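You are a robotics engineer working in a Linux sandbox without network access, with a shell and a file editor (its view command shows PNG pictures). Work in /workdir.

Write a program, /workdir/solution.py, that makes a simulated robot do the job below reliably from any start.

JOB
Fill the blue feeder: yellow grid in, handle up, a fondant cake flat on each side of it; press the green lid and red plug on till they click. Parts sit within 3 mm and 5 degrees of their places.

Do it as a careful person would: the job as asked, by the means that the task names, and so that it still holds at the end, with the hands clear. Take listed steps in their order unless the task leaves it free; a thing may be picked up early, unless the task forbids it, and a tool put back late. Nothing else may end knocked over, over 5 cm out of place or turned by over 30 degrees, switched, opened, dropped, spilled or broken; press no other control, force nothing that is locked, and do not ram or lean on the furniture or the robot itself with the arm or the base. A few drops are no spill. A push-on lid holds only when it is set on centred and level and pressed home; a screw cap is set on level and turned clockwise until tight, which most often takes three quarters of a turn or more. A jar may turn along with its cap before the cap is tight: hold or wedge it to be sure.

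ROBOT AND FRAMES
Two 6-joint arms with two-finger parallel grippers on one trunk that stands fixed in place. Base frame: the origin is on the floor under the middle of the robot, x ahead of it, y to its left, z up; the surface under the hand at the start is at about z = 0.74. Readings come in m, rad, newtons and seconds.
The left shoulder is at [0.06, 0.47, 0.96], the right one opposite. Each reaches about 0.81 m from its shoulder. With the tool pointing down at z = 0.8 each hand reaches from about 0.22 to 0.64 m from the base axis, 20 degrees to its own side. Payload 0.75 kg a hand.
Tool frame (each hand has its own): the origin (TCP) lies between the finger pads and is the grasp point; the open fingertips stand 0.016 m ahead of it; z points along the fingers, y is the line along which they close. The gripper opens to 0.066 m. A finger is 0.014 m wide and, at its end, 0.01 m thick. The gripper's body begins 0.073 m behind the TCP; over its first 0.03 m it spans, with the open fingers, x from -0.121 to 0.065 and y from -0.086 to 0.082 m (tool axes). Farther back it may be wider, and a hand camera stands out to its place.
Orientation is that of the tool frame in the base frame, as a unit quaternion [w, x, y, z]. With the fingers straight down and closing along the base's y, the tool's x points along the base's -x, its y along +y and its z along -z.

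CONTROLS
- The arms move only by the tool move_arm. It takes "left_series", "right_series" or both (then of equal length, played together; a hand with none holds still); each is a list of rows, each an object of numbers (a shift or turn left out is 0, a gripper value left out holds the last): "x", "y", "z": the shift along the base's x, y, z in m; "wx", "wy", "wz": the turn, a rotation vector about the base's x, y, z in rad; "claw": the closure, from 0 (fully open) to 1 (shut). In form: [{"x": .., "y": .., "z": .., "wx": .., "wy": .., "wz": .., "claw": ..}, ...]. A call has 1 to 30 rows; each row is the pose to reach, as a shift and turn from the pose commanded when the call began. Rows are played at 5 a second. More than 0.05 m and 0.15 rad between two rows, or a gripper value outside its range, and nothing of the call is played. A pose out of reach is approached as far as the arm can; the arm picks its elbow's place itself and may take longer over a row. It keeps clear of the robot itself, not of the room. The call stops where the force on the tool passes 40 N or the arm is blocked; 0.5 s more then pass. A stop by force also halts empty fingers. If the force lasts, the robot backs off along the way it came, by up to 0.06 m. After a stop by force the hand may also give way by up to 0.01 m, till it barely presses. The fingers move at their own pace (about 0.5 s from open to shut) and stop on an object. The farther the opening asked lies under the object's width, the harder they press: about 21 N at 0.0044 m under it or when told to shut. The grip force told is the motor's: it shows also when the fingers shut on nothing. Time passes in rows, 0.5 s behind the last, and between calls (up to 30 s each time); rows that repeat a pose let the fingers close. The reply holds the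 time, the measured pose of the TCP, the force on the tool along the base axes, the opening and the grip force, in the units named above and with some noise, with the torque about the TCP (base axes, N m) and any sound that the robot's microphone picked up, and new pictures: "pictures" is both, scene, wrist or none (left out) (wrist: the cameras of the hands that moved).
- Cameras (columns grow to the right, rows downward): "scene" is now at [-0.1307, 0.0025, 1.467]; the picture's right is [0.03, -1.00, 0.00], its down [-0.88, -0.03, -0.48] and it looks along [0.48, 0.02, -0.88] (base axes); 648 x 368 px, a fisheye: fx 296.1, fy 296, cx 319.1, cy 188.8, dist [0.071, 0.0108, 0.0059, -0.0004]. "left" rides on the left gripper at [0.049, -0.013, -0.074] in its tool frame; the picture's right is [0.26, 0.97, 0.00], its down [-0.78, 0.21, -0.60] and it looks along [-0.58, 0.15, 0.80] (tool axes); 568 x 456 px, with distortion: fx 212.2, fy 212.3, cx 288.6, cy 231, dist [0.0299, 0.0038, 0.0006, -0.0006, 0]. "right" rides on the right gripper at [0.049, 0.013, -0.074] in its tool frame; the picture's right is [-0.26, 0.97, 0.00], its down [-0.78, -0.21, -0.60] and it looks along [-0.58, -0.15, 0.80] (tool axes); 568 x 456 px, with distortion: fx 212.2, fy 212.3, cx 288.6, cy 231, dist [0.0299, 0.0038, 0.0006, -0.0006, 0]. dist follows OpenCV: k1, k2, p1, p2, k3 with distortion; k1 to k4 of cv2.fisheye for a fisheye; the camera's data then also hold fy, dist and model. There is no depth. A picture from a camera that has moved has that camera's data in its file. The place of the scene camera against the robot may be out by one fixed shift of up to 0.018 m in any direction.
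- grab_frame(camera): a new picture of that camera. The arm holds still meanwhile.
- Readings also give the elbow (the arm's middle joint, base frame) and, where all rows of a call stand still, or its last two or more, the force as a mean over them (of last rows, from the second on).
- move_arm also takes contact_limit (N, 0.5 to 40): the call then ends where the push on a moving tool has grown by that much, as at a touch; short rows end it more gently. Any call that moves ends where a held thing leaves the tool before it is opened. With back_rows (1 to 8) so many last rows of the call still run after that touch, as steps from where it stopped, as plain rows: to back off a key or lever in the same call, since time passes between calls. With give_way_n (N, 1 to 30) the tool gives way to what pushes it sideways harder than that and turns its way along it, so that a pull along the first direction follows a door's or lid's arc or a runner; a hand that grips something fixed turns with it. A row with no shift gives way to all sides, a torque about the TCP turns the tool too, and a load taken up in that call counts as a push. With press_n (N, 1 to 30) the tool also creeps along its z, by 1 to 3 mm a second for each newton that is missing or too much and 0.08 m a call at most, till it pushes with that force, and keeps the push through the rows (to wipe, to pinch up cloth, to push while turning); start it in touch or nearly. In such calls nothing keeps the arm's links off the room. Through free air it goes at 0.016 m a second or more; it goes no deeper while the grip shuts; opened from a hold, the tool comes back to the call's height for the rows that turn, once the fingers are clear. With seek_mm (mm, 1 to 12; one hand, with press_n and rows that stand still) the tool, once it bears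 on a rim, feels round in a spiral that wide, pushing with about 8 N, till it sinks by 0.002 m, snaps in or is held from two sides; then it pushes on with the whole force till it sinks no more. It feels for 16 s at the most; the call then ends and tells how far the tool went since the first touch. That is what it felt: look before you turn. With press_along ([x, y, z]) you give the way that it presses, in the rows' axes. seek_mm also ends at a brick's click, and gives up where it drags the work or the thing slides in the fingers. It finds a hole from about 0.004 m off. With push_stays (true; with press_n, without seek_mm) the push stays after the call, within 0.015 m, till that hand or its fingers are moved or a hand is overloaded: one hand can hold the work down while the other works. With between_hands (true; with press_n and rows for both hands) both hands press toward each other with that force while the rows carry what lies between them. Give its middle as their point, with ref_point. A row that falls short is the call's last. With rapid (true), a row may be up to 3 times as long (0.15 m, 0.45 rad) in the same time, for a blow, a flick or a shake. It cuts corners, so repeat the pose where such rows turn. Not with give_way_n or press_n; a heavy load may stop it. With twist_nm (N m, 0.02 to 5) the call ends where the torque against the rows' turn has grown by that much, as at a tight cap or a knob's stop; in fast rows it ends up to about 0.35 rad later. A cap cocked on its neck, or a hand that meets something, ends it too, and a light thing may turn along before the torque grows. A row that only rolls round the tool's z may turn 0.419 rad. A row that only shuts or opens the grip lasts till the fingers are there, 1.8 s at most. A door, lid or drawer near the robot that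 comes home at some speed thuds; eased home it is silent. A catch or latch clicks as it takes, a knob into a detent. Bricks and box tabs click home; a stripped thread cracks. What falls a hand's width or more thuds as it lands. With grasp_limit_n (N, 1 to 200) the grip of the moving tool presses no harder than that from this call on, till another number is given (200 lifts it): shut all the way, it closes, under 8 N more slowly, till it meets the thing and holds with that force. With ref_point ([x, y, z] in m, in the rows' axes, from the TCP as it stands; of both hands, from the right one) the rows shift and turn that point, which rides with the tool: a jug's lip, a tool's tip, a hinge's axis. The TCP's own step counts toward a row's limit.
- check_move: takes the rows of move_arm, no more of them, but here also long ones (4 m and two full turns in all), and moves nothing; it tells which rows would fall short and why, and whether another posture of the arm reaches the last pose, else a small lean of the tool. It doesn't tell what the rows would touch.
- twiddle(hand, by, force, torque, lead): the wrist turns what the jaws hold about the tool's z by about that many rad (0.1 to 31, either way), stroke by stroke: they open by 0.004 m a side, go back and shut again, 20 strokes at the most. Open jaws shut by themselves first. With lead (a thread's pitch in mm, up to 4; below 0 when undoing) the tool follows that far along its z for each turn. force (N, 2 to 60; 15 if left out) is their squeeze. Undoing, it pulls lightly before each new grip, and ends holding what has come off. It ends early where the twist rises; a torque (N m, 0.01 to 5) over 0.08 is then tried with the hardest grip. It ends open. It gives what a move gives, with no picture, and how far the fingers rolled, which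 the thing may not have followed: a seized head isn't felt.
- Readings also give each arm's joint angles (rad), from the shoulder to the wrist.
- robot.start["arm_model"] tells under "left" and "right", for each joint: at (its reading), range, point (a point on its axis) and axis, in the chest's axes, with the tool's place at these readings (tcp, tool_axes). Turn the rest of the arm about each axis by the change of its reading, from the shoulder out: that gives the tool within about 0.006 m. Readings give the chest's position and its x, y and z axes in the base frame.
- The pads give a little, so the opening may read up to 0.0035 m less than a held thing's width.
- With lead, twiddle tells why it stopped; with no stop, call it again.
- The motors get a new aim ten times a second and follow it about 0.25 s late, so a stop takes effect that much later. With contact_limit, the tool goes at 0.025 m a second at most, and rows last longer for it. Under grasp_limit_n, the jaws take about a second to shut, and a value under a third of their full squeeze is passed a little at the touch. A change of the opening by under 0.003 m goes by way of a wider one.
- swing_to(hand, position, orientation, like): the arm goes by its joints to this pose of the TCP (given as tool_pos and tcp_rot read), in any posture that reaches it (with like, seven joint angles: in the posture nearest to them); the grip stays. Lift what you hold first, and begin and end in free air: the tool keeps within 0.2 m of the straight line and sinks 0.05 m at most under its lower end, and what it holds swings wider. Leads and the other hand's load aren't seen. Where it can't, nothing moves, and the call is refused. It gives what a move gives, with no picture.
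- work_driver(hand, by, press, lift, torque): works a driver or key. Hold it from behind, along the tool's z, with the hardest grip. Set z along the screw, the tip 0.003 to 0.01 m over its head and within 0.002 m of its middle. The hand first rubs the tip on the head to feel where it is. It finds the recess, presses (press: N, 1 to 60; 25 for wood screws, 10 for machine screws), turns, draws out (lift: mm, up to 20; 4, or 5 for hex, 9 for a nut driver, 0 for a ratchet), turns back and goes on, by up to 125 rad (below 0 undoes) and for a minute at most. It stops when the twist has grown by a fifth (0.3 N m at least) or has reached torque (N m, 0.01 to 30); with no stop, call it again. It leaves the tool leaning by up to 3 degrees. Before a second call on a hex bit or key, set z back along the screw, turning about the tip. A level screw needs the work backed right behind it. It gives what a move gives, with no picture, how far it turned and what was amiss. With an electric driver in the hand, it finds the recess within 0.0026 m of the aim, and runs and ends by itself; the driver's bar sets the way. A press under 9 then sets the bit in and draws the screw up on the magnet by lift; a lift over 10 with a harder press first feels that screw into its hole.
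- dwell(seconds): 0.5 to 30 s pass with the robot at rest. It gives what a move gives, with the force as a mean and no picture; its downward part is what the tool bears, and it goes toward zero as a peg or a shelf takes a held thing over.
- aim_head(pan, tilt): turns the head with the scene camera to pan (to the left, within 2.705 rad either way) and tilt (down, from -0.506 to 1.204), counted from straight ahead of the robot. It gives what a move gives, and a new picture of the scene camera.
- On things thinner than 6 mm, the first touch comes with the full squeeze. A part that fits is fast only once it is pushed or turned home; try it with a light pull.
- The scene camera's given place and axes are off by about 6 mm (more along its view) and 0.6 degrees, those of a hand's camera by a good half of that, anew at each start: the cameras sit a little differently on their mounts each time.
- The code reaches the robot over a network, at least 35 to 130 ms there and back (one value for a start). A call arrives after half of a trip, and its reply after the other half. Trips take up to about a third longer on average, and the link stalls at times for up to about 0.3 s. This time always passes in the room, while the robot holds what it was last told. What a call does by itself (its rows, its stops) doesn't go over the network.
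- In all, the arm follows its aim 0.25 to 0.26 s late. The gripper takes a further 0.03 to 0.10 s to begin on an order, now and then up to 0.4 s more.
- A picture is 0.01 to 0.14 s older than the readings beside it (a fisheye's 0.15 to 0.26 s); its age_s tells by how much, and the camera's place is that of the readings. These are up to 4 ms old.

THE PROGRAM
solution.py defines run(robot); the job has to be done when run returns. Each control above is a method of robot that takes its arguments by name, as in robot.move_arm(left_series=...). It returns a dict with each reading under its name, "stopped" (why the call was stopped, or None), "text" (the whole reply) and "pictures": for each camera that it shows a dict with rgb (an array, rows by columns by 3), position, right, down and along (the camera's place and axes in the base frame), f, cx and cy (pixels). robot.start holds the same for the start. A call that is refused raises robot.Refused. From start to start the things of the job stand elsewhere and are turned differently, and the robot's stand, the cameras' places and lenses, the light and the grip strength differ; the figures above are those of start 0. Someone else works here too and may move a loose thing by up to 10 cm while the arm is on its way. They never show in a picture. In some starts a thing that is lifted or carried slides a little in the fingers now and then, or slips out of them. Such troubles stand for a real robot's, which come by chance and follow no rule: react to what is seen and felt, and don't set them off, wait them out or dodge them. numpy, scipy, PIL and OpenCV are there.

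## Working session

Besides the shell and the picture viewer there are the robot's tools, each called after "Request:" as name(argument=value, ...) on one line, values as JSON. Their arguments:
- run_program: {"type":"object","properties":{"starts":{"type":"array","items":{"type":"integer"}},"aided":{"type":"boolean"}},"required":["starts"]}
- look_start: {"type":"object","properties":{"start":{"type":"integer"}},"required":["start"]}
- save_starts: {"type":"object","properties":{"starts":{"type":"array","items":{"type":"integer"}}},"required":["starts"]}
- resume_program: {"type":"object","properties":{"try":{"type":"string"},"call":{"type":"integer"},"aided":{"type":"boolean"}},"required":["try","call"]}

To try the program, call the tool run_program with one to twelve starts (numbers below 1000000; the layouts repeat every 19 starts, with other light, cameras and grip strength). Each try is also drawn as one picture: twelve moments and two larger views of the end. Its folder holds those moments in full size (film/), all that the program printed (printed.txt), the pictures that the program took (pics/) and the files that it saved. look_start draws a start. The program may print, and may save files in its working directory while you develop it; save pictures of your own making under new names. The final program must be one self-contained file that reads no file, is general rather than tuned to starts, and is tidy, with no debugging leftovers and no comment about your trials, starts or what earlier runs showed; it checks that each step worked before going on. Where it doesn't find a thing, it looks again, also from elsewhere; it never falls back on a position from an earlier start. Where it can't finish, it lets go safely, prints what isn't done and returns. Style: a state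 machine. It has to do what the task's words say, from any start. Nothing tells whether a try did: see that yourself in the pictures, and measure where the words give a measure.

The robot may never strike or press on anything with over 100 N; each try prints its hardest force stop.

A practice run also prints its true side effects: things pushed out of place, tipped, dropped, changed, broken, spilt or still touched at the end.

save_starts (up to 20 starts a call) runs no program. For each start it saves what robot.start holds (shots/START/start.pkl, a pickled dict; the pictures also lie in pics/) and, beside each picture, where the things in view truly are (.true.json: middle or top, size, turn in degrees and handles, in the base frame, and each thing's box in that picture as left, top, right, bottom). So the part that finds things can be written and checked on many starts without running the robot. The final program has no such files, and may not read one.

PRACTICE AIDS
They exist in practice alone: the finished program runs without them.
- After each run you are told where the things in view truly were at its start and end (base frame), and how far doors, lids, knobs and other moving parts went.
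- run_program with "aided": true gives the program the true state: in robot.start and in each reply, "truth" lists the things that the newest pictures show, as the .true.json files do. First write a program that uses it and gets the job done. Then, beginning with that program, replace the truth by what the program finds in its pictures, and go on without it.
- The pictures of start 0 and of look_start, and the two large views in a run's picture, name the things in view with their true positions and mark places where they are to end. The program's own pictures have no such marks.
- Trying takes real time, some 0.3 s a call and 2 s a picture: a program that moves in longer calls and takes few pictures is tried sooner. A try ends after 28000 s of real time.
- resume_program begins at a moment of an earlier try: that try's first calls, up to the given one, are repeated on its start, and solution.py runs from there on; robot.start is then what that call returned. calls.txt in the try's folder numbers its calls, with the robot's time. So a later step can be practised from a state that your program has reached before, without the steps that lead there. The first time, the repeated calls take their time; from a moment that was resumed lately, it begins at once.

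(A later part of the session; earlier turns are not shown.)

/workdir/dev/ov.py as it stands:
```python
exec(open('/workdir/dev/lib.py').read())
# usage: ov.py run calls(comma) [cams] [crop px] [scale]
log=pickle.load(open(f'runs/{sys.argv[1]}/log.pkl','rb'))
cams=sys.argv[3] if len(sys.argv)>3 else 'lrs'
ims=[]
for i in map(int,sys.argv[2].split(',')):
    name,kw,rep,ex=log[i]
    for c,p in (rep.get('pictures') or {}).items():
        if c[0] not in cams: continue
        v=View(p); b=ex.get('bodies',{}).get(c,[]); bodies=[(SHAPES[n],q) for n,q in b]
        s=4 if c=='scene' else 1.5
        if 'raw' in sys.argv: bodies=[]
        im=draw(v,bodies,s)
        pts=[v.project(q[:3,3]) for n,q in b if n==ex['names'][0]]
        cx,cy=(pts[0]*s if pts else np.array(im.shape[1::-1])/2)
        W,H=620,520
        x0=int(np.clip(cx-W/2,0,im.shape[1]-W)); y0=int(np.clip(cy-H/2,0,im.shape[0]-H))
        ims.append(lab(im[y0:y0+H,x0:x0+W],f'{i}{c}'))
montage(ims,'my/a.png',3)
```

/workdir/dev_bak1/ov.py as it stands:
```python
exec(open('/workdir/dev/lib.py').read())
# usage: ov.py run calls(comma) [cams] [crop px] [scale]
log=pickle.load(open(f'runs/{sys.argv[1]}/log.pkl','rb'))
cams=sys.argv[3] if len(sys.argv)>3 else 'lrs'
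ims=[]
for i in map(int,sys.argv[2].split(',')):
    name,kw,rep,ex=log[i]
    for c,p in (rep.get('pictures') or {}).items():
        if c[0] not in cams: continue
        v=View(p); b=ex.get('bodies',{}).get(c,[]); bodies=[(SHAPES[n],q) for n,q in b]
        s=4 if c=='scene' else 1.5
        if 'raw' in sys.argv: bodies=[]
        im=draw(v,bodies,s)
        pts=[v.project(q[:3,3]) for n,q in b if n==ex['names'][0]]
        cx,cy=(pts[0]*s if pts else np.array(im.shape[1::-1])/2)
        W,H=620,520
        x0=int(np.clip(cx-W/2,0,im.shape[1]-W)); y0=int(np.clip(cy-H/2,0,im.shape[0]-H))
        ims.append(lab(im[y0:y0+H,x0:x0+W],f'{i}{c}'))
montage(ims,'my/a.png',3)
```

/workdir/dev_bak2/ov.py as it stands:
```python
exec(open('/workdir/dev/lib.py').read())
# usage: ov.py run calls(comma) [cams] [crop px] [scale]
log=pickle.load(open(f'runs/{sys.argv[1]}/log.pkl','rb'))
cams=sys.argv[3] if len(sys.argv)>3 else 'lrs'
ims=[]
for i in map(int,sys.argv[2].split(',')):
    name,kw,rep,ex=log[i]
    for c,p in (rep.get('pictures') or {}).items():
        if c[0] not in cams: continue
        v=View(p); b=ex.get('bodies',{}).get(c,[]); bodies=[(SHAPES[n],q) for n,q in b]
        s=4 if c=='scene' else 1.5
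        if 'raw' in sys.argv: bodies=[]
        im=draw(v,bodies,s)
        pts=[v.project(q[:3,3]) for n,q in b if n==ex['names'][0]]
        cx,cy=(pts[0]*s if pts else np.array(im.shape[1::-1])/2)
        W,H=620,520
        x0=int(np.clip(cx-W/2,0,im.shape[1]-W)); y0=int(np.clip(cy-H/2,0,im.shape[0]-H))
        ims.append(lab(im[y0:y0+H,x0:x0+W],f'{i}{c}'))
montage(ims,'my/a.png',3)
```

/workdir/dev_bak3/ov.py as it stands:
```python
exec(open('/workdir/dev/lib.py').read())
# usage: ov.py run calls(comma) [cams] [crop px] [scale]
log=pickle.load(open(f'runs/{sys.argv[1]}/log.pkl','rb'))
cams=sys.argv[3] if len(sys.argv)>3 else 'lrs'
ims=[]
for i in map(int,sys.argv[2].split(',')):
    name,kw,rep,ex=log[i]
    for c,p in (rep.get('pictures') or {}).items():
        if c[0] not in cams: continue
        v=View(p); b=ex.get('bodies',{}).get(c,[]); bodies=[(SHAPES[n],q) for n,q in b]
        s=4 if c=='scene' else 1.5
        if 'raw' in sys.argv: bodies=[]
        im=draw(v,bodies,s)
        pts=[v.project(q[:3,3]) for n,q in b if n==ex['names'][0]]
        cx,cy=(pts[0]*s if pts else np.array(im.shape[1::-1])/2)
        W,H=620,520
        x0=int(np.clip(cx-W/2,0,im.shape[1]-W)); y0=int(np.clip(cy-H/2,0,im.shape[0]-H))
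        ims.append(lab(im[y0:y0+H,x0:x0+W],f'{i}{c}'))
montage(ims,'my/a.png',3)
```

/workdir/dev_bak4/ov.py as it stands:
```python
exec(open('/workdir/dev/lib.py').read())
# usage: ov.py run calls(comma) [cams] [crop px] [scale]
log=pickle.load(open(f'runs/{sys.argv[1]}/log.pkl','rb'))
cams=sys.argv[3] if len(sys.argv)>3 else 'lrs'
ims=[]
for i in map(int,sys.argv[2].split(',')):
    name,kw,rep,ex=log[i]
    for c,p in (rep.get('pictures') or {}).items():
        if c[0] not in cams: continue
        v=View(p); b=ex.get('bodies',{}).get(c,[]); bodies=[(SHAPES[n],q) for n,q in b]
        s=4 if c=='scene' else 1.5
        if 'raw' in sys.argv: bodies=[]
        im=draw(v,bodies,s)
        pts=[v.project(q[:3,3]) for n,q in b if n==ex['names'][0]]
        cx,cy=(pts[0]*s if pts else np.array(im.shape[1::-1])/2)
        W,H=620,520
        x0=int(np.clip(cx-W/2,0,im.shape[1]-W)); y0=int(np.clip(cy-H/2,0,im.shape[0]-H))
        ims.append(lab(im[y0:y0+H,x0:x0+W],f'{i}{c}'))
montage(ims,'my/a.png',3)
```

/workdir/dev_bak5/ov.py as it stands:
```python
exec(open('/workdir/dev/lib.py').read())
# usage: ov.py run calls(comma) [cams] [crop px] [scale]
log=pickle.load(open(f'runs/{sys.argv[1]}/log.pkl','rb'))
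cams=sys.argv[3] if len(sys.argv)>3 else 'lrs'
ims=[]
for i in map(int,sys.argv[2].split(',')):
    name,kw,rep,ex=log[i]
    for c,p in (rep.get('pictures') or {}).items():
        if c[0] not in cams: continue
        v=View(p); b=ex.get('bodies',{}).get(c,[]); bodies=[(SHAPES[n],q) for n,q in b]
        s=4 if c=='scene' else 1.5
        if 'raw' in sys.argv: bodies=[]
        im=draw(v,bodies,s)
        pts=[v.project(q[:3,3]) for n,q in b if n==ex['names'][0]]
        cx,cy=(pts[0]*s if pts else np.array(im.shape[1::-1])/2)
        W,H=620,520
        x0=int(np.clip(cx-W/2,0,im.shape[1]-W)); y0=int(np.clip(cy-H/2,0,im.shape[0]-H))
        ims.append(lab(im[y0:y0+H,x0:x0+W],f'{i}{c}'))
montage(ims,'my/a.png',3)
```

```bash
cd /workdir && head -12 runs/029_start86/trace.txt | cut -c1-200; sed -n 20,75p runs/029_start86/trace.txt | cut -c1-230; python3 dev/ov.py 029_start86 147,184 lrs
```

```text
  0 mount left True
  0 mount right True
  0 == survey 
  4 known ['feeder', 'lid', 'grid', 'first cake', 'second cake', 'plug']
  4 == choose 
  4 plan grid left 3.6 tilt 0 skew 0 seating 0
  4 == approach grid
  7    see l:grid 0.98/355/2
  7 == reach grid
  9    see l:grid 0.98/391/0
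 17    steer 0.8/29 0.4/26 0.2/21 0.3/18 0.1/13 0.4/10 0.5/5 1.0/2 0.3/-0 [0.2 0.5 -0.0 0.1 -0.1 -0.1]
 18    see l:grid 0.93/350/1
 26    see l:grid 0.98/316/0  r:grid 0.31/68/-1  r:feed 0.55/137/197  s:grid 0.79/116/0  s:feed 0.60/31/1  l:feed -
 26    offset [7.0 -9.2 70.4 0.7 -1.7 0.3] in hand [-0.9 -0.1 -0.0 0.6 -0.4 0.0] TRUE 4.0 5.0 z837 yaw2 feeder [286, 66, 767]
 26 == align grid
 31    steer 2.3/10 1.9/7 1.3/4 1.3/1 0.9/1 [-0.2 -0.5 0.5 -0.5 0.1 0.3]
 32    see l:grid 0.97/315/2  r:grid 0.25/71/-1  r:feed 0.55/88/3  s:grid 0.71/92/0  s:feed 0.53/8/-1  l:feed 0.75/72/9
 32    offset [-2.6 2.1 58.2 0.2 0.8 2.1] in hand [-0.9 -0.1 -0.1 0.6 -0.4 0.0] TRUE -3.0 15.0 z824 yaw2 feeder [286, 66, 767]
 39    steer 2.9/9 2.5/10 1.7/10 2.4/6 1.2/4 1.9/1 1.0/1 [0.3 -0.6 1.2 -0.2 -0.0 0.3]
 40    see l:grid 0.98/315/1  r:grid 0.20/69/-1  r:feed 0.52/94/2  s:grid 0.57/77/0  s:feed 0.61/14/-1  l:feed 0.78/61/2
 40    offset [-0.7 0.4 58.5 0.1 0.2 0.4] in hand [-0.9 -0.1 -0.2 0.6 -0.4 0.0] TRUE -1.0 12.0 z823 yaw0 feeder [286, 66, 767]
 40 == lower grid
 54    steer 1.2/18 0.3/14 0.4/11 1.1/10 1.8/9 3.3/6 3.3/7 1.3/7 1.2/5 2.4/1 2.9/0 2.7/0 2.0/1 1.5/1 0.9/1 [0.3 -0.5 0.8 -0.4 0.2 0.2]
 55    see l:grid 0.40/142/-1  r:grid 0.25/15/-1  r:feed 0.40/88/-1  s:grid 0.57/55/-1  s:feed 0.00/0/-1  l:feed 0.64/128/62  l!:grid 0.21/81/-1  r!:grid 0.21/28/-1  s!:grid 0.09/11/-1  l:grid 0.31/142/-1  r:grid 0.25/28/-1  s:gri
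 55    offset [-0.2 16.3 40.9 0.3 0.5 -0.5] in hand [-0.8 -0.1 -0.2 0.7 -0.4 0.2] TRUE -0.2 10.0 z807 yaw1 feeder [283, 66, 773]
 55 TROUBLE the grid has caught on the feeder
 55 == recover grid
 57    see l:grid 0.96/280/0
 57 == carry grid
 59    see r:feed 0.16/127/-1  s:feed 0.85/70/3  l:feed -
 61    see l:grid 0.97/309/0  r:grid 0.03/43/-1  r:feed 0.20/97/-1  s:grid 0.75/100/1  s:feed 0.82/67/1  l:feed -
 61    offset [2.9 -0.8 76.6 0.1 0.1 0.2] in hand [-1.1 -0.1 -0.9 0.7 -0.7 0.0] TRUE 4.1 -5.9 z842 yaw1 feeder [285, 66, 767]
 61 == align grid
 70    steer 3.5/11 2.8/11 1.4/11 2.8/6 2.5/6 1.2/3 1.5/-0 1.2/0 0.7/0 [-0.2 0.4 0.1 -0.1 -0.0 -0.1]
 71    see l:grid 0.98/311/1  r:grid 0.05/38/-1  r:feed 0.27/65/-1  s:grid 0.78/89/0  s:feed 0.90/64/1  l:feed 0.77/17/-1
 71    offset [0.4 -0.2 57.5 -0.0 0.2 -0.2] in hand [-1.1 -0.2 -0.9 0.8 -0.8 0.1] TRUE 1.1 -5.0 z822 yaw1 feeder [285, 66, 767]
 71 == lower grid
 89    steer 0.7/17 2.9/14 1.5/14 3.3/11 2.3/11 2.2/10 2.1/10 2.2/7 3.3/4 2.1/4 2.1/2 1.7/0 1.5/0 1.4/0 1.2/1 1.3/1 1.4/1 1.1/1 1.0/1 [0.6 0.4 1.3 0.4 -1.1 -0.1]
 90    see l:grid 0.31/125/-1  r:grid 0.29/19/-1  r:feed 0.29/88/-1  s:grid 0.44/34/-1  s:feed 0.91/86/0  l:feed 0.43/93/-1  l!:grid 0.18/71/-1  r!:grid 0.10/40/-1  s!:grid 0.05/6/-1  l:grid 0.31/124/-1  r:grid 0.27/18/-1  s:grid 
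 90    offset [-1.2 -1.3 41.7 -1.2 -0.1 0.4] in hand [-1.2 -0.2 -0.9 0.7 -0.8 0.0] TRUE 0.1 -4.0 z807 yaw1 feeder [288, 67, 770]
 92    see l:grid 0.94/267/2  r:grid 0.00/1/-1  r:feed 0.25/64/-1  s:grid 0.00/0/-1  s:feed 0.91/97/10  l:feed 0.92/194/10
 92    offset [-0.8 -0.7 0.7 -0.0 0.3 -0.2] in hand [-0.8 -0.2 0.0 0.8 -0.7 0.1] TRUE -1.0 -0.0 z766 yaw0 feeder [287, 69, 767]
 92 == release grid
 94 == check grid
 95    see r:feed 0.65/162/50  r:grid 0.68/51/-1  s:feed 0.95/122/41  s:grid 0.04/23/-1  l:feed 0.77/217/14  l:grid 0.95/375/1
 95 FINAL offset grid [-0.7 -0.6 0.9 0.5 0.1 -0.2] TRUE -1.0 -0.0 z767 yaw0 feeder [287, 69, 767]
 95 == choose grid
 95 plan second cake left 0.0 tilt 0 skew 0 seating 0
 95    DROP tip second cake
 95 == approach second cake
 99    see l:seco 0.94/93/6
 99 == reach second cake
101    see l:seco 0.83/82/1
105    steer 0.8/10 0.5/8 0.8/5 0.4/0 [-0.5 0.2 0.4 0.5 -0.1 0.2]
106    see l:seco 0.79/79/0
106    grip error [-0.5 0.2 0.0 0.4 -0.1 0.1]
106 == roll second cake
109 == locate second cake
111    see r:feed 0.61/159/7  s:feed 0.90/135/4  l:feed 0.92/95/3
112    see second cake[424.6 194.6 0.1 -0.0 0.0 85.9]0.97  second cake[406.5 196.2 16.3 71.3 66.5 66.4]0.42  second cake[445.1 193.6 19.0 -74.1 -67.8 65.6]0.67  second cake[425.6 193.7 4.6 -3.7 -3.4 86.0]0.66  second cake[417.3 18
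112    searched ['left', 'right', 'scene'] missing [] EST [425. 195. 759.] tilt 0 TRUE [(282, 355, 759, 0), (412, 182, 759, 0)]
112 == choose second cake
112 plan second cake left 0.0 tilt 0 skew 0 seating 0
112 == approach second cake
115    see l:seco 0.85/84/2
115 == reach second cake
117    see l:seco 0.88/87/0
121    steer 1.8/17 1.8/14 0.1/10 0.2/5 0.6/1 [-0.9 0.4 1.3 0.3 -0.6 0.1]
```

View /workdir/my/a.png

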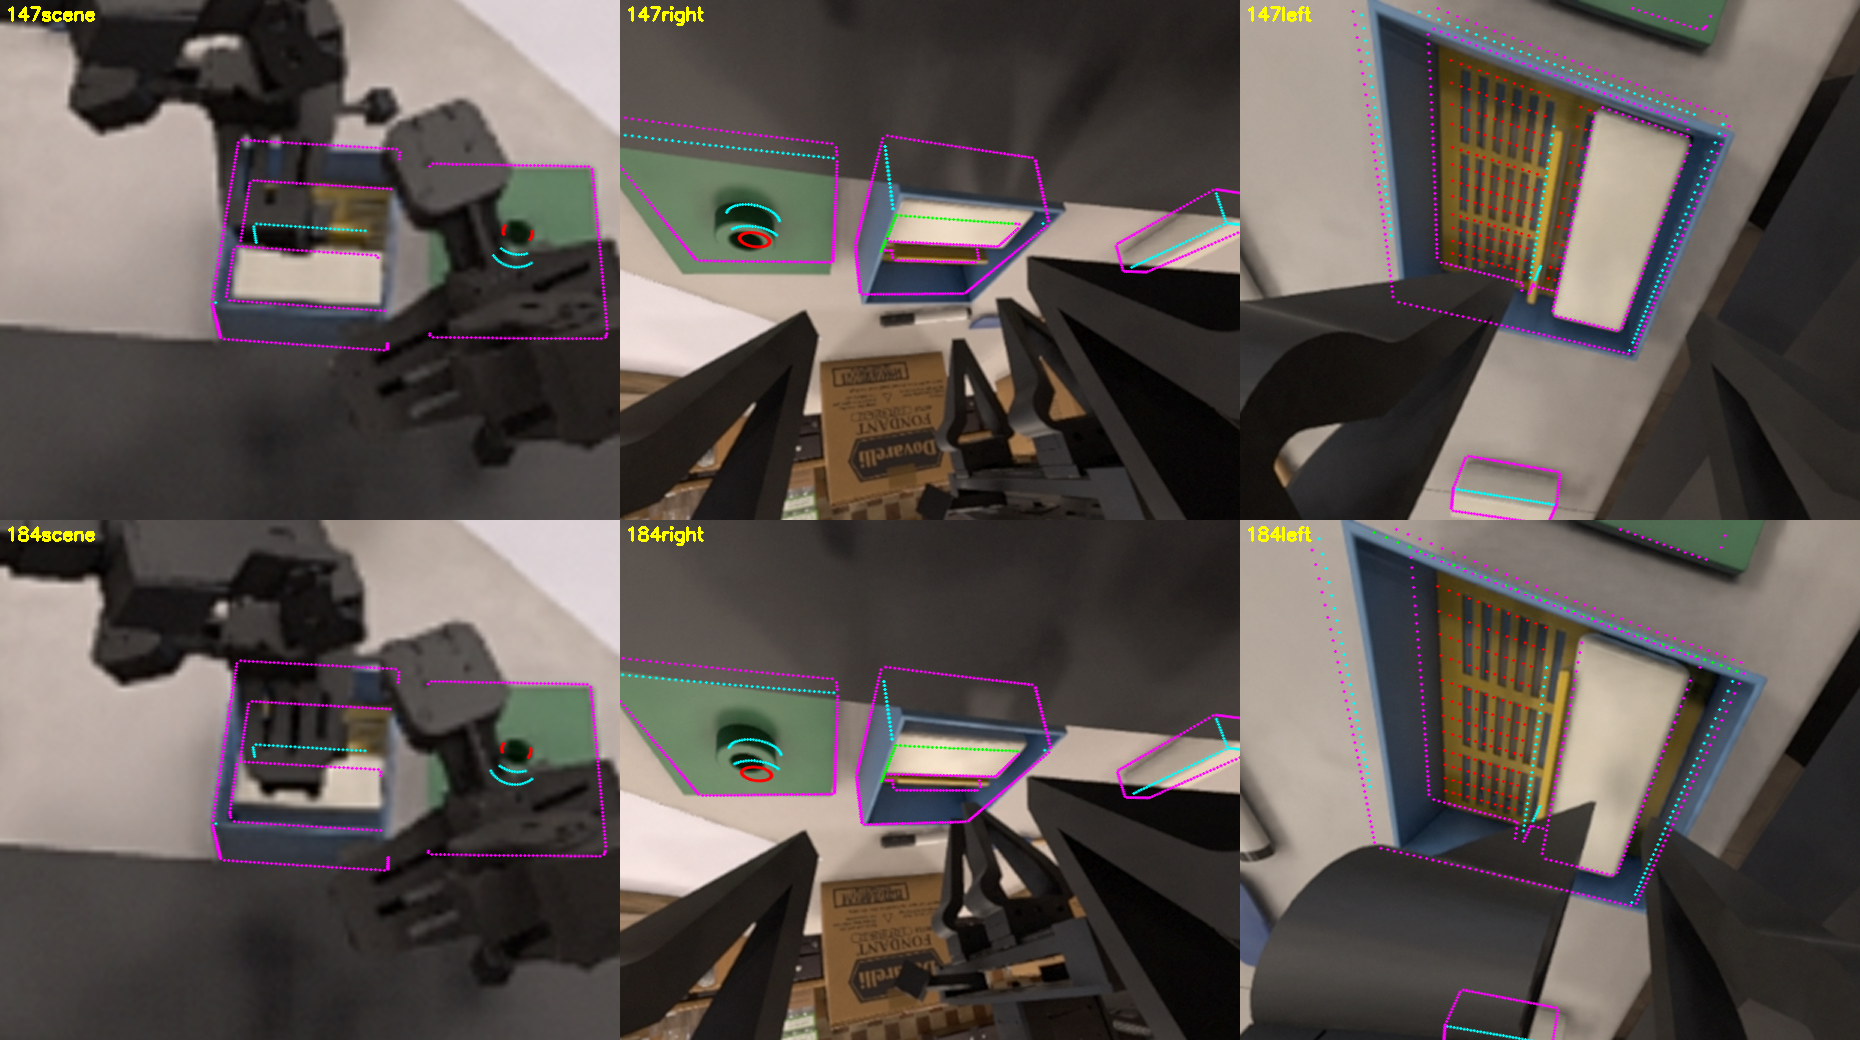

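```bash
cd /workdir; ls; ls dev; wc -l dev/p*.py; cat dev/build.py; ls runs | tail -20; df -h /workdir | tail -1
```

```text
dev
dev_bak1
dev_bak2
dev_bak3
dev_bak4
dev_bak5
dev_bak6
my
pics
runs
shots
solution.py
start0
build.py
cal.py
calls.py
ed.py
hooks.py
jt.py
kin0.py
lib.py
mont.py
ov.py
ov2.py
ov3.py
p1_geom.py
p2_shapes.py
p2b_parts.py
p3_view.py
p4_search.py
p5_arm.py
p6_belief.py
p7_plan.py
p8_rig.py
p9_job.py
q.py
rp.py
t1.py
t10.py
t11.py
t12.py
t13.py
t14.py
t15.py
t16.py
t17.py
t18.py
t19.py
t2.py
t20.py
t3.py
t4.py
t5.py
t6.py
t7.py
t8.py
t9.py
tr.sh
x1.py
x2.py
x3.py
x4.py
xlib.py
  102 dev/p1_geom.py
  107 dev/p2_shapes.py
   32 dev/p2b_parts.py
  239 dev/p3_view.py
   51 dev/p4_search.py
  115 dev/p5_arm.py
  308 dev/p6_belief.py
  255 dev/p7_plan.py
  194 dev/p8_rig.py
  531 dev/p9_job.py
 1934 total
import sys,re
parts=('p1_geom','p2_shapes','p2b_parts','p3_view','p4_search','p5_arm','p6_belief','p7_plan','p8_rig','p9_job')
src='\n'.join(open(f'/workdir/dev/{f}.py').read() for f in parts)
if 'final' in sys.argv: src=''.join(l for l in src.splitlines(True) if not l.rstrip().endswith('#dev'))
else: src+=open('/workdir/dev/hooks.py').read()+'CONFIG = '+(sys.argv[1] if len(sys.argv)>1 else '{}')+'\n'
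compile(src,'solution','exec')
open('/workdir/solution.py','w').write(src); print(len(src.splitlines()),'lines')
024_start74
025_start65
025_start71
025_start74
026_start76
026_start78
026_start81
026_start84
027_start77
027_start79
027_start80
027_start82
027_start83
028_start79
028_start80
028_start82
028_start83
029_start85
029_start86
029_start87
/dev/vda        252G  2.1G   80G   3% /
```

```bash
cd /workdir; cat dev/p1_geom.py dev/p2_shapes.py dev/p2b_parts.py
```

```text
import collections
import itertools
import re

import cv2
import numpy as np
from scipy.spatial.transform import Rotation

MM = 0.001
DEG = np.pi / 180
TABLE = 0.74
UP = np.array([0.0, 0.0, 1.0])


# ------------------------------------------------------------------ poses

def turn(vector):
    return cv2.Rodrigues(np.asarray(vector, float))[0]


def turn_vector(matrix):
    return Rotation.from_matrix(matrix).as_rotvec()


def pose(position=(0, 0, 0), rotation=np.eye(3)):
    result = np.eye(4)
    result[:3, :3], result[:3, 3] = rotation, position
    return result


def flat_pose(x, y, z, yaw=0.0):
    return pose((x, y, z), turn(UP * yaw))


def inverse(p):
    return pose(-p[:3, :3].T @ p[:3, 3], p[:3, :3].T)


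def apply(p, points):
    return np.asarray(points) @ p[:3, :3].T + p[:3, 3]


def nudged(p, step):
    """The pose shifted by step[:3] and turned about its own origin by step[3:]."""
    return pose(p[:3, 3] + step[:3], turn(step[3:]) @ p[:3, :3])


def difference(a, b):
    """The step that nudges b onto a."""
    return np.r_[a[:3, 3] - b[:3, 3], turn_vector(a[:3, :3] @ b[:3, :3].T)]


def yaw_of(p):
    return np.arctan2(p[1, 0], p[0, 0])


def lean_of(p):
    return np.arccos(np.clip(p[2, 2], -1, 1))


def wrapped(angle, period=2 * np.pi):
    return (angle + period / 2) % period - period / 2


def unit(vectors):
    return vectors / np.maximum(np.linalg.norm(vectors, axis=-1, keepdims=True), 1e-12)


def orthonormal(matrix):
    u, _, v = np.linalg.svd(matrix)
    return u @ v


def angle_about(axis, a, b):
    """The turn about axis that takes a toward b."""
    return np.arctan2(np.linalg.det([axis, a, b]), a @ b - (a @ axis) * (b @ axis))


def raised(place, height):
    return pose(place[:3, 3] + UP * height, place[:3, :3])


def sideways(offset):
    """How far an offset (shift and turn) takes the edges of a part sideways."""
    return np.linalg.norm([*offset[:2], 0.05 * offset[5]])


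def misfit(place, goal, tolerance):
    """How far a pose is off a goal along the goal's length, across it and in turn, in tolerances (mm, mm, degrees)."""
    miss = difference(place, goal)
    along, across, _ = turn(-UP * yaw_of(goal)) @ miss[:3]
    return np.linalg.norm(np.array([along / MM, across / MM, miss[5] / DEG]) / tolerance)


def leaning(offset):
    return np.hypot(*offset[3:5])


def variances(shift, angle):
    """A pose's covariance from spreads in mm and degrees, each one number or three."""
    return np.diag(np.r_[np.broadcast_to(shift, 3) * MM, np.broadcast_to(angle, 3) * DEG] ** 2)


# ------------------------------------------------------------------ shapes

class Shape:
    """A part as boxes and upright drums, with sample points along its edges.

    Its origin is the middle of its underside. Lengths are given in mm.
    """

    SPACING = 3.0

    def __init__(self, colour, extent=(0, 0, 0)):
        self.colour = colour
        self.half_length, self.half_width, self.height = np.array(extent) * MM
        self.boxes, self.drums, self.samples = [], [], []

    def _add(self, points, tangent, normal_a, normal_b, rounding, mark):
        columns = [np.broadcast_to(c, points.shape) for c in (points * MM, tangent, normal_a, normal_b)]
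        extras = np.broadcast_to([rounding * MM, mark * MM], (len(points), 2))
        self.samples.append(np.hstack(columns + [extras]))

    def _line(self, start, end, normal_a, normal_b, rounding=0.0, mark=0, spacing=SPACING):
        length = np.linalg.norm(end - start)
        if length > 6:
            steps = np.linspace(2.5, length - 2.5, max(2, int(length / spacing)))
            tangent = (end - start) / length
            self._add(start + steps[:, None] * tangent, tangent, normal_a, normal_b, rounding, mark)

    def _circle(self, radius, z, outward, upward, rounding=0.0, mark=0):
        angles = np.linspace(0, 2 * np.pi, 60, endpoint=False)
        radial = np.c_[np.cos(angles), np.sin(angles), 0 * angles]
        self._add(radial * radius + UP * z, np.cross(UP, radial), radial * outward, UP * upward, rounding, mark)

    def box(self, xs, ys, zs, rounding=0.0):
        bounds, axes = np.array([xs, ys, zs], float), np.eye(3)
        self.boxes.append(bounds.T * MM)
        for along, i, j in itertools.product(range(3), (0, 1), (0, 1)):
            a, b = (along + 1) % 3, (along + 2) % 3
            corner = axes[a] * bounds[a, i] + axes[b] * bounds[b, j]
            ends = [corner + axes[along] * value for value in bounds[along]]
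            self._line(*ends, axes[a] * (2 * i - 1), axes[b] * (2 * j - 1), rounding)
        return self

    def drum(self, radius, zs, rounding=(0.0, 0.0)):
        self.drums.append(np.array([radius, *zs]) * MM)
        self._circle(radius, zs[0], 1, -1, rounding[0])
        self._circle(radius, zs[1], 1, 1, rounding[1])
        return self

    def slot(self, xs, ys, z):
        """The outline of an opening in a level face."""
        corners = np.array([[xs[0], ys[0], z], [xs[1], ys[0], z], [xs[1], ys[1], z], [xs[0], ys[1], z]], float)
        gap = min(np.ptp(xs), np.ptp(ys))
        for start, end in zip(corners, np.roll(corners, -1, 0)):
            self._line(start, end, np.cross(UP, unit(end - start)), UP, mark=gap, spacing=7.0)
        return self

    def bore(self, radius, z):
        self._circle(radius, z, -1, 1, mark=radius)
        return self

    def open_topped(self, wall):
        """Marks the inner edges of the rim with the wall's thickness, taken negative."""
        for rows in self.samples:
            inward = ((rows[:, 6:8] + rows[:, 9:11]) * rows[:, :2]).sum(1) < 0
            rows[inward & np.isclose(rows[:, 2], self.height), 13] = -wall * MM
        return self

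    def edges(self, eye):
        """Edge samples, with the outlines of the drums as seen from eye."""
        rows = list(self.samples)
        reach, bearing = np.hypot(*eye[:2]), np.arctan2(eye[1], eye[0])
        for radius, low, high in self.drums:
            for side in (-1, 1) if reach > radius * 1.1 else ():
                angle = bearing + side * np.arccos(radius / reach)
                radial = np.array([np.cos(angle), np.sin(angle), 0])
                rows.append([np.r_[radial * radius + UP * z, UP, radial, radial, 0, 0]
                             for z in np.linspace(low + 2 * MM, high - 2 * MM, 7)])
        return np.vstack(rows)

    def hit(self, eye, rays):
        """How far each ray goes till it meets the shape, and which face it meets."""
        depth, face = np.full(len(rays), np.inf), np.zeros(len(rays), int)
        rays = np.where(np.abs(rays) < 1e-9, 1e-9, rays)

        def keep(near, far, faces):
            nearer = (near <= far) & (near > 0) & (near < depth)
            depth[nearer], face[nearer] = near[nearer], faces[nearer]

        for low, high in self.boxes:
            a, b = (low - eye) / rays, (high - eye) / rays
            near = np.minimum(a, b)
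            keep(near.max(1), np.maximum(a, b).min(1), near.argmax(1))
        for radius, low, high in self.drums:
            square, half = (rays[:, :2] ** 2).sum(1), rays[:, :2] @ eye[:2]
            root = half ** 2 - square * (eye[:2] @ eye[:2] - radius ** 2)
            spread = np.sqrt(np.maximum(root, 0))
            a, b = (low - eye[2]) / rays[:, 2], (high - eye[2]) / rays[:, 2]
            side, cap = (-half - spread) / square, np.minimum(a, b)
            far = np.where(root > 0, np.minimum((spread - half) / square, np.maximum(a, b)), -np.inf)
            keep(np.maximum(side, cap), far, np.where(cap > side, 2, 3))
        return depth, face


def span(half):
    return -half, half


def feeder_shape():
    shape = Shape('blue', (58, 66, 54)).box(span(55.5), span(63.5), (0, 4))
    for side in (-1, 1):
        shape.box(sorted((side * 55.5, side * 58)), span(66), (0, 54))
        shape.box(span(58), sorted((side * 63.5, side * 66)), (0, 54))
        shape.slot(span(40), sorted((side * 17.5, side * 43.5)), 4)
    return shape.open_topped(2.5)


def grid_shape():
    shape = Shape('yellow', (54, 62, 45)).box(span(54), span(62), (0, 2.7)).box(span(40), span(2), (1, 45), 1.5)
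    for side, row, column in itertools.product((-1, 1), range(6), (-34, 0, 34)):
        y = side * (10.3 + 8 * row)
        shape.slot((column - 14.5, column + 14.5), (y - 2.2, y + 2.2), 2.7)
    return shape


FEEDER, GRID, LID, PLUG = 'feeder', 'grid', 'lid', 'plug'
CAKES = ('first cake', 'second cake')
CAKE_SHAPE = Shape('cream', (50, 21, 38)).box(span(50), span(21), (0.5, 37.7), 2.5)
CAKE_IN_SHADE = Shape('pale', (50, 21, 38)).box(span(49.4), span(20.35), (0, 38.5))  # as it shows inside the feeder
SHAPES = {
    FEEDER: feeder_shape(),
    LID: Shape('green', (61.5, 69.5, 28)).box(span(61.5), span(69.5), (0, 10.5)).drum(18.5, (10.5, 28), (0, 1.5))
    .bore(10.3, 28),
    GRID: grid_shape(),
    CAKES[0]: CAKE_SHAPE,
    CAKES[1]: CAKE_SHAPE,
    PLUG: Shape('red', (15, 15, 23)).drum(15, (8, 23), (1, 2)).drum(9, (0, 8)),
}
```

```bash
cd /workdir; cat dev/p3_view.py dev/p4_search.py
```

```text
# ------------------------------------------------------------------ pictures

def ramp(value, low, high):
    return np.clip((value - low) / (high - low), 0, 1)


class View:
    """One picture with its lens, its place as read, and maps of the parts' colours."""

    def __init__(self, picture, white=None):
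        self.rgb = picture['rgb'].astype(np.float32)
        self.size = np.array(self.rgb.shape[1::-1])
        self.focal = np.array([picture['f'], picture['fy']])
        self.centre = np.array([picture['cx'], picture['cy']])
        self.dist = np.asarray(picture['dist'], float)
        self.fisheye = picture['model'] == 'fisheye'
        axes = np.c_[picture['right'], picture['down'], picture['along']]
        self.read_pose = pose(picture['position'], orthonormal(axes))
        self.smooth = cv2.GaussianBlur(self.rgb, (0, 0), 0.7)
        self.white = self._table_tint() if white is None else white
        red, green, blue = np.moveaxis(np.log(self.smooth / self.white + 10), 2, 0)
        self.light = green
        self.cream = 2 * green - red - blue
        self.maps = {
            'blue': ramp(np.minimum(blue - red, 2 * (blue - green)), 0.12, 0.26),
            'green': ramp(np.minimum(green - red, green - blue), 0.08, 0.22),
            'yellow': ramp(green - blue - 2 * np.maximum(red - green - 0.2, 0), 0.3, 0.6) * ramp(red - green, -0.15, 0),
            'red': ramp(red - green - np.maximum(green - blue, 0), 0.25, 0.5),
        }
        grey = 1 - np.max(list(self.maps.values()), axis=0)
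        self.dark = grey * ramp(-green, -np.log(72), -np.log(55))
        self.maps['cream'] = self.maps['pale'] = grey * (1 - self.dark)
        self.maps['black'] = grey * ramp(-green, -np.log(110), -np.log(80))

    def _table_tint(self):
        pixels = self.smooth[::3, ::3].reshape(-1, 3)
        pale = pixels[(pixels.min(1) > 80) & (pixels.max(1) < 245) & (pixels.min(1) > 0.66 * pixels.max(1))]
        return np.median(pale / pale[:, 1:2], axis=0).astype(np.float32) if len(pale) > 50 else np.ones(3, np.float32)

    def _distort(self, xy):
        square = (xy ** 2).sum(-1, keepdims=True)
        if self.fisheye:
            radius = np.sqrt(square) + 1e-12
            angle = np.arctan(radius)
            return xy / radius * angle * (1 + sum(k * angle ** (2 * i + 2) for i, k in enumerate(self.dist)))
        k1, k2, p1, p2, k3 = self.dist
        square = np.minimum(square, 5.0)
        x, y = xy[..., :1], xy[..., 1:]
        skew = np.concatenate([2 * p1 * x * y + p2 * (square + 2 * x * x),
                               p1 * (square + 2 * y * y) + 2 * p2 * x * y], -1)
        return xy * (1 + square * (k1 + square * (k2 + square * k3))) + skew

    def project(self, points):
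        """Pixels of points given in the camera's frame; far outside for what lies behind it."""
        depth = points[..., 2:]
        pixels = self._distort(points[..., :2] / np.maximum(depth, 1e-3)) * self.focal + self.centre
        return np.where(depth > 5 * MM, pixels, -1e3)

    def rays(self, pixels):
        goal = (np.asarray(pixels, float) - self.centre) / self.focal
        xy = goal.copy()
        for _ in range(25 if self.fisheye else 8):
            xy = xy * (np.linalg.norm(goal, axis=-1, keepdims=True) + 1e-9) / (
                np.linalg.norm(self._distort(xy), axis=-1, keepdims=True) + 1e-9)
        xy = xy + (not self.fisheye) * (goal - self._distort(xy))
        return unit(np.concatenate([xy, np.ones_like(xy[..., :1])], -1))

    def inside(self, pixels, margin=0):
        return ((pixels >= margin) & (pixels <= self.size - 1 - margin)).all(-1)

    @staticmethod
    def sample(image, pixels):
        """The image's values at a two-dimensional array of pixels."""
        return cv2.remap(image, pixels.astype(np.float32), None, cv2.INTER_LINEAR, borderMode=cv2.BORDER_REPLICATE)


TOL = 0.8
OUTLINE, LIP, CREASE, MARK = range(4)
Sighting = collections.namedtuple('Sighting', 'place information pull edges support')


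def first_hits(bodies, rays):
    """For rays from the camera: depth, index of the body met (-1 for none) and its face."""
    depth, body, face = np.full(len(rays), np.inf), np.full(len(rays), -1), np.zeros(len(rays), int)
    for index, (shape, place) in enumerate(bodies):
        d, f = shape.hit(inverse(place)[:3, 3], rays @ place[:3, :3])
        nearer = d < depth
        depth[nearer], body[nearer], face[nearer] = d[nearer], index, f[nearer]
    return depth, body, face


def expected_edges(view, bodies, index):
    """Where the edges of one of the bodies (shape, pose in the camera's frame) should show.

    Returns points in the body's frame, their pixels, outward normals in the picture and kinds.
    """
    shape, place = bodies[index]
    eye = inverse(place)[:3, 3]
    rows = shape.edges(eye)
    rows = rows[view.inside(view.project(apply(place, rows[:, :3])), 5)]
    points, tangent, a, b = (rows[:, i:i + 3] for i in (0, 3, 6, 9))
    rounding, gap, mark = rows[:, 12:13], rows[:, 13], rows[:, 13] > 0
    sight = unit(points - eye)
    depth = np.linalg.norm(points - eye, axis=1)
    across = unit(np.cross(tangent, sight))
    across *= np.where((across * np.where(mark[:, None], a, a + b)).sum(1) < 0, -1, 1)[:, None]
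    probes = np.vstack([unit(sight + across * offset / view.focal[0]) for offset in (-2.5, -0.1, 0.1, 2.5)])
    depths, met, faces = (found.reshape(4, -1) for found in first_hits(bodies, probes @ place[:3, :3].T))
    body_in, body_0, body_1, body_out = met
    face_in, face_0, face_1, face_out = faces
    nearest = depths[1:3].min(0)
    shows = (nearest > depth - 1.5 * MM) & (body_0 == index) & (body_in == index)
    shows &= np.abs((sight * tangent).sum(1)) < 0.97
    outline = ~mark & (body_1 != index) & (body_out != index)
    within = (body_1 == index) & (body_out == index) & (face_in == face_0) & (face_out == face_1)
    crease = ~mark & within & (face_0 != face_1) & (nearest < depth + 3 * MM)
    resolved = gap * (across * a).sum(1) * view.focal[0] / depth > 3.5
    facing = ((sight * a).sum(1) < 0) & ((sight * b).sum(1) < 0)
    lip = ~mark & ~facing & (gap * sight[:, 2] * view.focal[0] / depth > 1)
    keep = shows & (outline | lip | crease | (resolved & within & ((sight * b).sum(1) < -0.35)))
    points = points + rounding * (np.where(facing[:, None], unit(a + b), across) - a - b)
    points, tangent, across = points[keep], tangent[keep], across[keep]
    pixels = view.project(apply(place, points))
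    along = unit(view.project(apply(place, points + tangent * 1e-4)) - pixels)
    normals = along[:, ::-1] * [1, -1]
    normals *= np.sign((normals * (view.project(apply(place, points + across * 1e-4)) - pixels)).sum(1))[:, None]
    return points, pixels, normals, np.select([lip, outline, mark], [LIP, OUTLINE, MARK], CREASE)[keep]


def find_edges(view, colour, pixels, normals, kinds, reach):
    """Searches along each normal for the edge. Returns its offset in pixels, a weight and whether a hand is beyond."""
    pad = 5
    offsets = np.arange(-2 * reach - pad, 2 * reach + pad + 1) / 2
    line = pixels[:, None] + normals[:, None] * offsets[:, None]
    aside = normals[:, None, ::-1] * [1, -1]
    profile = sum(view.sample(view.smooth, line + aside * shift) for shift in (-1, 0, 1)) / 3
    own, dark = view.sample(view.maps[colour], line), view.sample(view.dark, line)
    count = len(offsets) - 2 * pad

    def at(values, shift):
        return values[:, pad + shift:pad + shift + count]

    slope = np.gradient(profile, axis=1) * 2
    strength = np.linalg.norm(slope, axis=2)
    peak = (at(strength, 0) >= at(strength, -1)) & (at(strength, 0) > at(strength, 1))
    inner, outer = at(own, -4), at(own, 4)
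    if colour == 'cream':
        tint = view.sample(view.cream, line)
        fits = inner * np.maximum(1 - outer, ramp(at(tint, -5) - at(tint, 5), 0.0, 0.04))
    elif colour == 'pale':
        dark = 0 * dark
        fits = inner * ramp(at(profile[..., 2], -5) / (at(profile[..., 2], 5) + 1), 1.15, 1.5)
    else:
        beyond = [view.sample(view.maps[colour], at(line, 0) + normals[:, None] * reach * part)
                  for part in ((0.2, 0.35, 0.5) if reach > 6 else ())]
        fits = inner * (1 - np.max([outer, *beyond], axis=0))
    falling = inner * np.maximum(at(slope[..., 0] + slope[..., 1], 0) < 0, 1 - outer)
    brightness = own * profile[..., 2] + 1
    lit = ramp(at(brightness, -3) / brightness.max(1, keepdims=True), 0.45, 0.7)
    fits = np.choose(kinds[:, None], [fits, falling * lit, inner * outer, falling])
    fits = fits * view.inside(at(line, 0), 3) * ramp(at(strength, 0), 1.5, 5.0)
    score = peak * fits * np.minimum(at(strength, 0), 25) ** 0.5 * np.exp(-0.7 * (offsets[pad:-pad] / reach) ** 2)
    best, rows = score.argmax(1), np.arange(len(pixels))
    before, middle, after = (at(strength, shift)[rows, best] for shift in (-1, 0, 1))
    fine = np.clip(0.5 * (after - before) / np.maximum(2 * middle - before - after, 1e-6), -0.5, 0.5)
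    weight = (score[rows, best] > 0) * ramp(fits[rows, best], 0.3, 0.7)
    return offsets[pad:-pad][best] + fine / 2, weight, at(dark, 5)[rows, best]


def edge_slopes(view, place, points, normals):
    """Pixels of a body's points, and how they move along the normals as its pose is nudged."""
    seen = apply(place, points)
    pixels = view.project(seen)
    by_shift = np.stack([((view.project(seen + axis * 1e-5) - pixels) * normals).sum(1) / 1e-5
                         for axis in np.eye(3)], 1)
    return pixels, np.c_[by_shift, np.cross(seen - place[:3, 3], by_shift)]


def fit_pose(view, place, prior, spread, points, targets, normals, weights, reach):
    """Robustly moves a pose so that its points fall on the edges found. Also returns the information."""
    stiffness = np.linalg.inv(spread)
    for _ in range(4):
        pixels, slopes = edge_slopes(view, place, points, normals)
        misses = ((pixels - targets) * normals).sum(1)
        weighted = slopes.T * weights / (1 + (misses / (reach / 4)) ** 2) * min(1, 3 / reach) ** 2
        information, pull = weighted @ slopes, weighted @ misses
        step = -np.linalg.solve(information + stiffness, pull + stiffness @ difference(place, prior))
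        place = nudged(place, step)
    return place, information, pull + information @ step, misses


def spill(view, shape, place):
    """How much of a part's colour shows close round its outline, against how much shows within it."""
    rows, columns = np.nonzero(view.maps[shape.colour][::2, ::2] > 0.95)
    eye, rays = inverse(place)[:3, 3], view.rays(np.c_[columns, rows][::1 + len(rows) // 3000] * 2) @ place[:3, :3]
    half = np.array([shape.half_length, shape.half_width, shape.height / 2])

    def meets(margin):
        ends = [(UP * half + sign * (half + margin) - eye) / (rays + 1e-12) for sign in (-1, 1)]
        return np.maximum(*ends).min(1) > np.minimum(*ends).max(1).clip(0)

    within = meets(4 * MM + 2 * np.linalg.norm(eye) / view.focal[0])
    return (meets(np.array([45, 45, 0]) * MM) & ~within).sum() / (within.sum() + 10)


def track(view, bodies, index, spread):
    """Fits one of the bodies to the picture, starting from its pose, which has the covariance spread."""
    bodies = list(bodies)
    shape, prior = bodies[index]
    place, reach, last_rounds, coloured = prior, None, 2, shape.colour not in ('cream', 'pale')
    while last_rounds:
        bodies[index] = shape, place
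        points, pixels, normals, kinds = expected_edges(view, bodies, index)
        if len(points) < 12:
            return None
        if reach is None:
            slopes = edge_slopes(view, place, points, normals)[1]
            reach = int(np.clip(2 * np.percentile(np.sqrt(((slopes @ spread) * slopes).sum(1)), 75), 4, 36))
        offsets, weights, hidden = find_edges(view, shape.colour, pixels, normals, kinds, reach)
        bold = kinds <= LIP
        if reach > 4 and coloured and (weights[bold] > 0.5).sum() > 25:
            weights = weights * bold
        weights = weights * (1 - hidden * bold)
        scale = MM * view.focal[0] / np.linalg.norm(apply(place, points), axis=1)
        trust = weights * np.minimum(Shape.SPACING * scale / 4, 1) * np.where(bold, 1.0, 0.4)
        place, information, pull, misses = fit_pose(
            view, place, prior, spread, points, pixels + normals * offsets[:, None], normals, trust, reach)
        last_rounds -= reach == 2
        reach = max(2, int(reach * 0.7))
    covered = view.sample(view.dark, pixels[:, None] + normals[:, None] * [[-2.5], [2.5]]).max(1) > 0.5
    covered |= view.sample(view.maps['black'], (pixels - 2.5 * normals)[:, None])[:, 0] > 0.5
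    counted = ~covered & (kinds != CREASE)
    matched = (weights > 0.3) & (np.abs(misses) < np.clip(TOL * scale, 1, 2))
    support = (matched & counted).sum() / (counted.sum() + 5)
    if coloured and support > 0.3:
        support -= min(spill(view, shape, place), 0.3)
    return Sighting(place, information, pull, int(matched.sum()), support)


# ------------------------------------------------------------------ searching the table

CELL = 2.5 * MM
SEARCH_CENTRE, SEARCH_RADIUS = np.array([0.46, 0.05]), 0.62
SEARCH_XS, SEARCH_YS = (0.15, 0.78), (-0.52, 0.62)


def rectangle_scores(evidence, length, width, weakest_side):
    """For each cell, how much a rectangle of that many cells stands out from its four sides."""
    band = 4
    inside = cv2.blur(evidence, (length - 2, width - 2))
    flank, end = cv2.blur(evidence, (length - 2, band - 1)), cv2.blur(evidence, (band - 1, width - 2))
    sides = [np.roll(strip, sign * (size + band) // 2, axis)
             for strip, size, axis in ((flank, width, 0), (end, length, 1)) for sign in (-1, 1)]
    mean = inside - sum(sides) / 4
    return 0.7 * (inside - np.max(sides, axis=0)) + 0.3 * np.minimum(mean, 0.3) if weakest_side else mean


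def likely_places(view, camera, shape, floor, count):
    """Upright poses at the height floor at which the picture looks most like that shape, best first."""
    cream = shape.colour == 'cream'
    height = {'cream': shape.height, 'red': 0.018, 'blue': 0.027}.get(shape.colour, 0.006)
    half = int(SEARCH_RADIUS / CELL)
    x, y = np.meshgrid(*(centre + np.arange(-half, half + 1) * CELL for centre in SEARCH_CENTRE))
    pixels = view.project(apply(inverse(camera), np.stack([x, y, np.full_like(x, floor + height)], -1)))
    own = view.sample(view.maps[shape.colour], pixels) * view.inside(pixels)
    if cream:
        tone = view.sample(view.light + 1.5 * view.cream, pixels)
        level = np.median(tone[own > 0.9]) if (own > 0.9).any() else 0
        coarse = np.clip((np.where(own > 0.9, tone, level) - level) * 200 + 128, 0, 255).astype(np.uint8)
        relief = tone - level - (cv2.medianBlur(coarse, 61).astype(np.float32) - 128) / 200
        evidence = np.where(own > 0.9, np.clip(relief, -0.05, 0.3), -0.05).astype(np.float32)
    else:
        evidence = own.astype(np.float32)
    length, width = (2 * int(size / CELL) + 1 for size in (shape.half_length, shape.half_width))
    best, best_yaw = np.zeros_like(evidence), np.zeros_like(evidence)
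    for degrees in range(0, 180, 180 if shape.colour == 'red' else 6):
        rotation = cv2.getRotationMatrix2D((half, half), degrees, 1)
        scores = rectangle_scores(cv2.warpAffine(evidence, rotation, x.shape), length, width, cream)
        scores = cv2.warpAffine(scores, rotation, x.shape, flags=cv2.INTER_LINEAR | cv2.WARP_INVERSE_MAP)
        best_yaw[scores > best] = degrees * DEG
        best = np.maximum(best, scores)
    best *= (x > SEARCH_XS[0]) & (x < SEARCH_XS[1]) & (y > SEARCH_YS[0]) & (y < SEARCH_YS[1])
    places = []
    while len(places) < count and best.max() > (0.04 if cream else 0.25):
        at = np.unravel_index(best.argmax(), best.shape)
        places.append(flat_pose(x[at], y[at], floor, best_yaw[at]))
        best[np.hypot(x - x[at], y - y[at]) < 2 * shape.half_width] = 0
    return places
```

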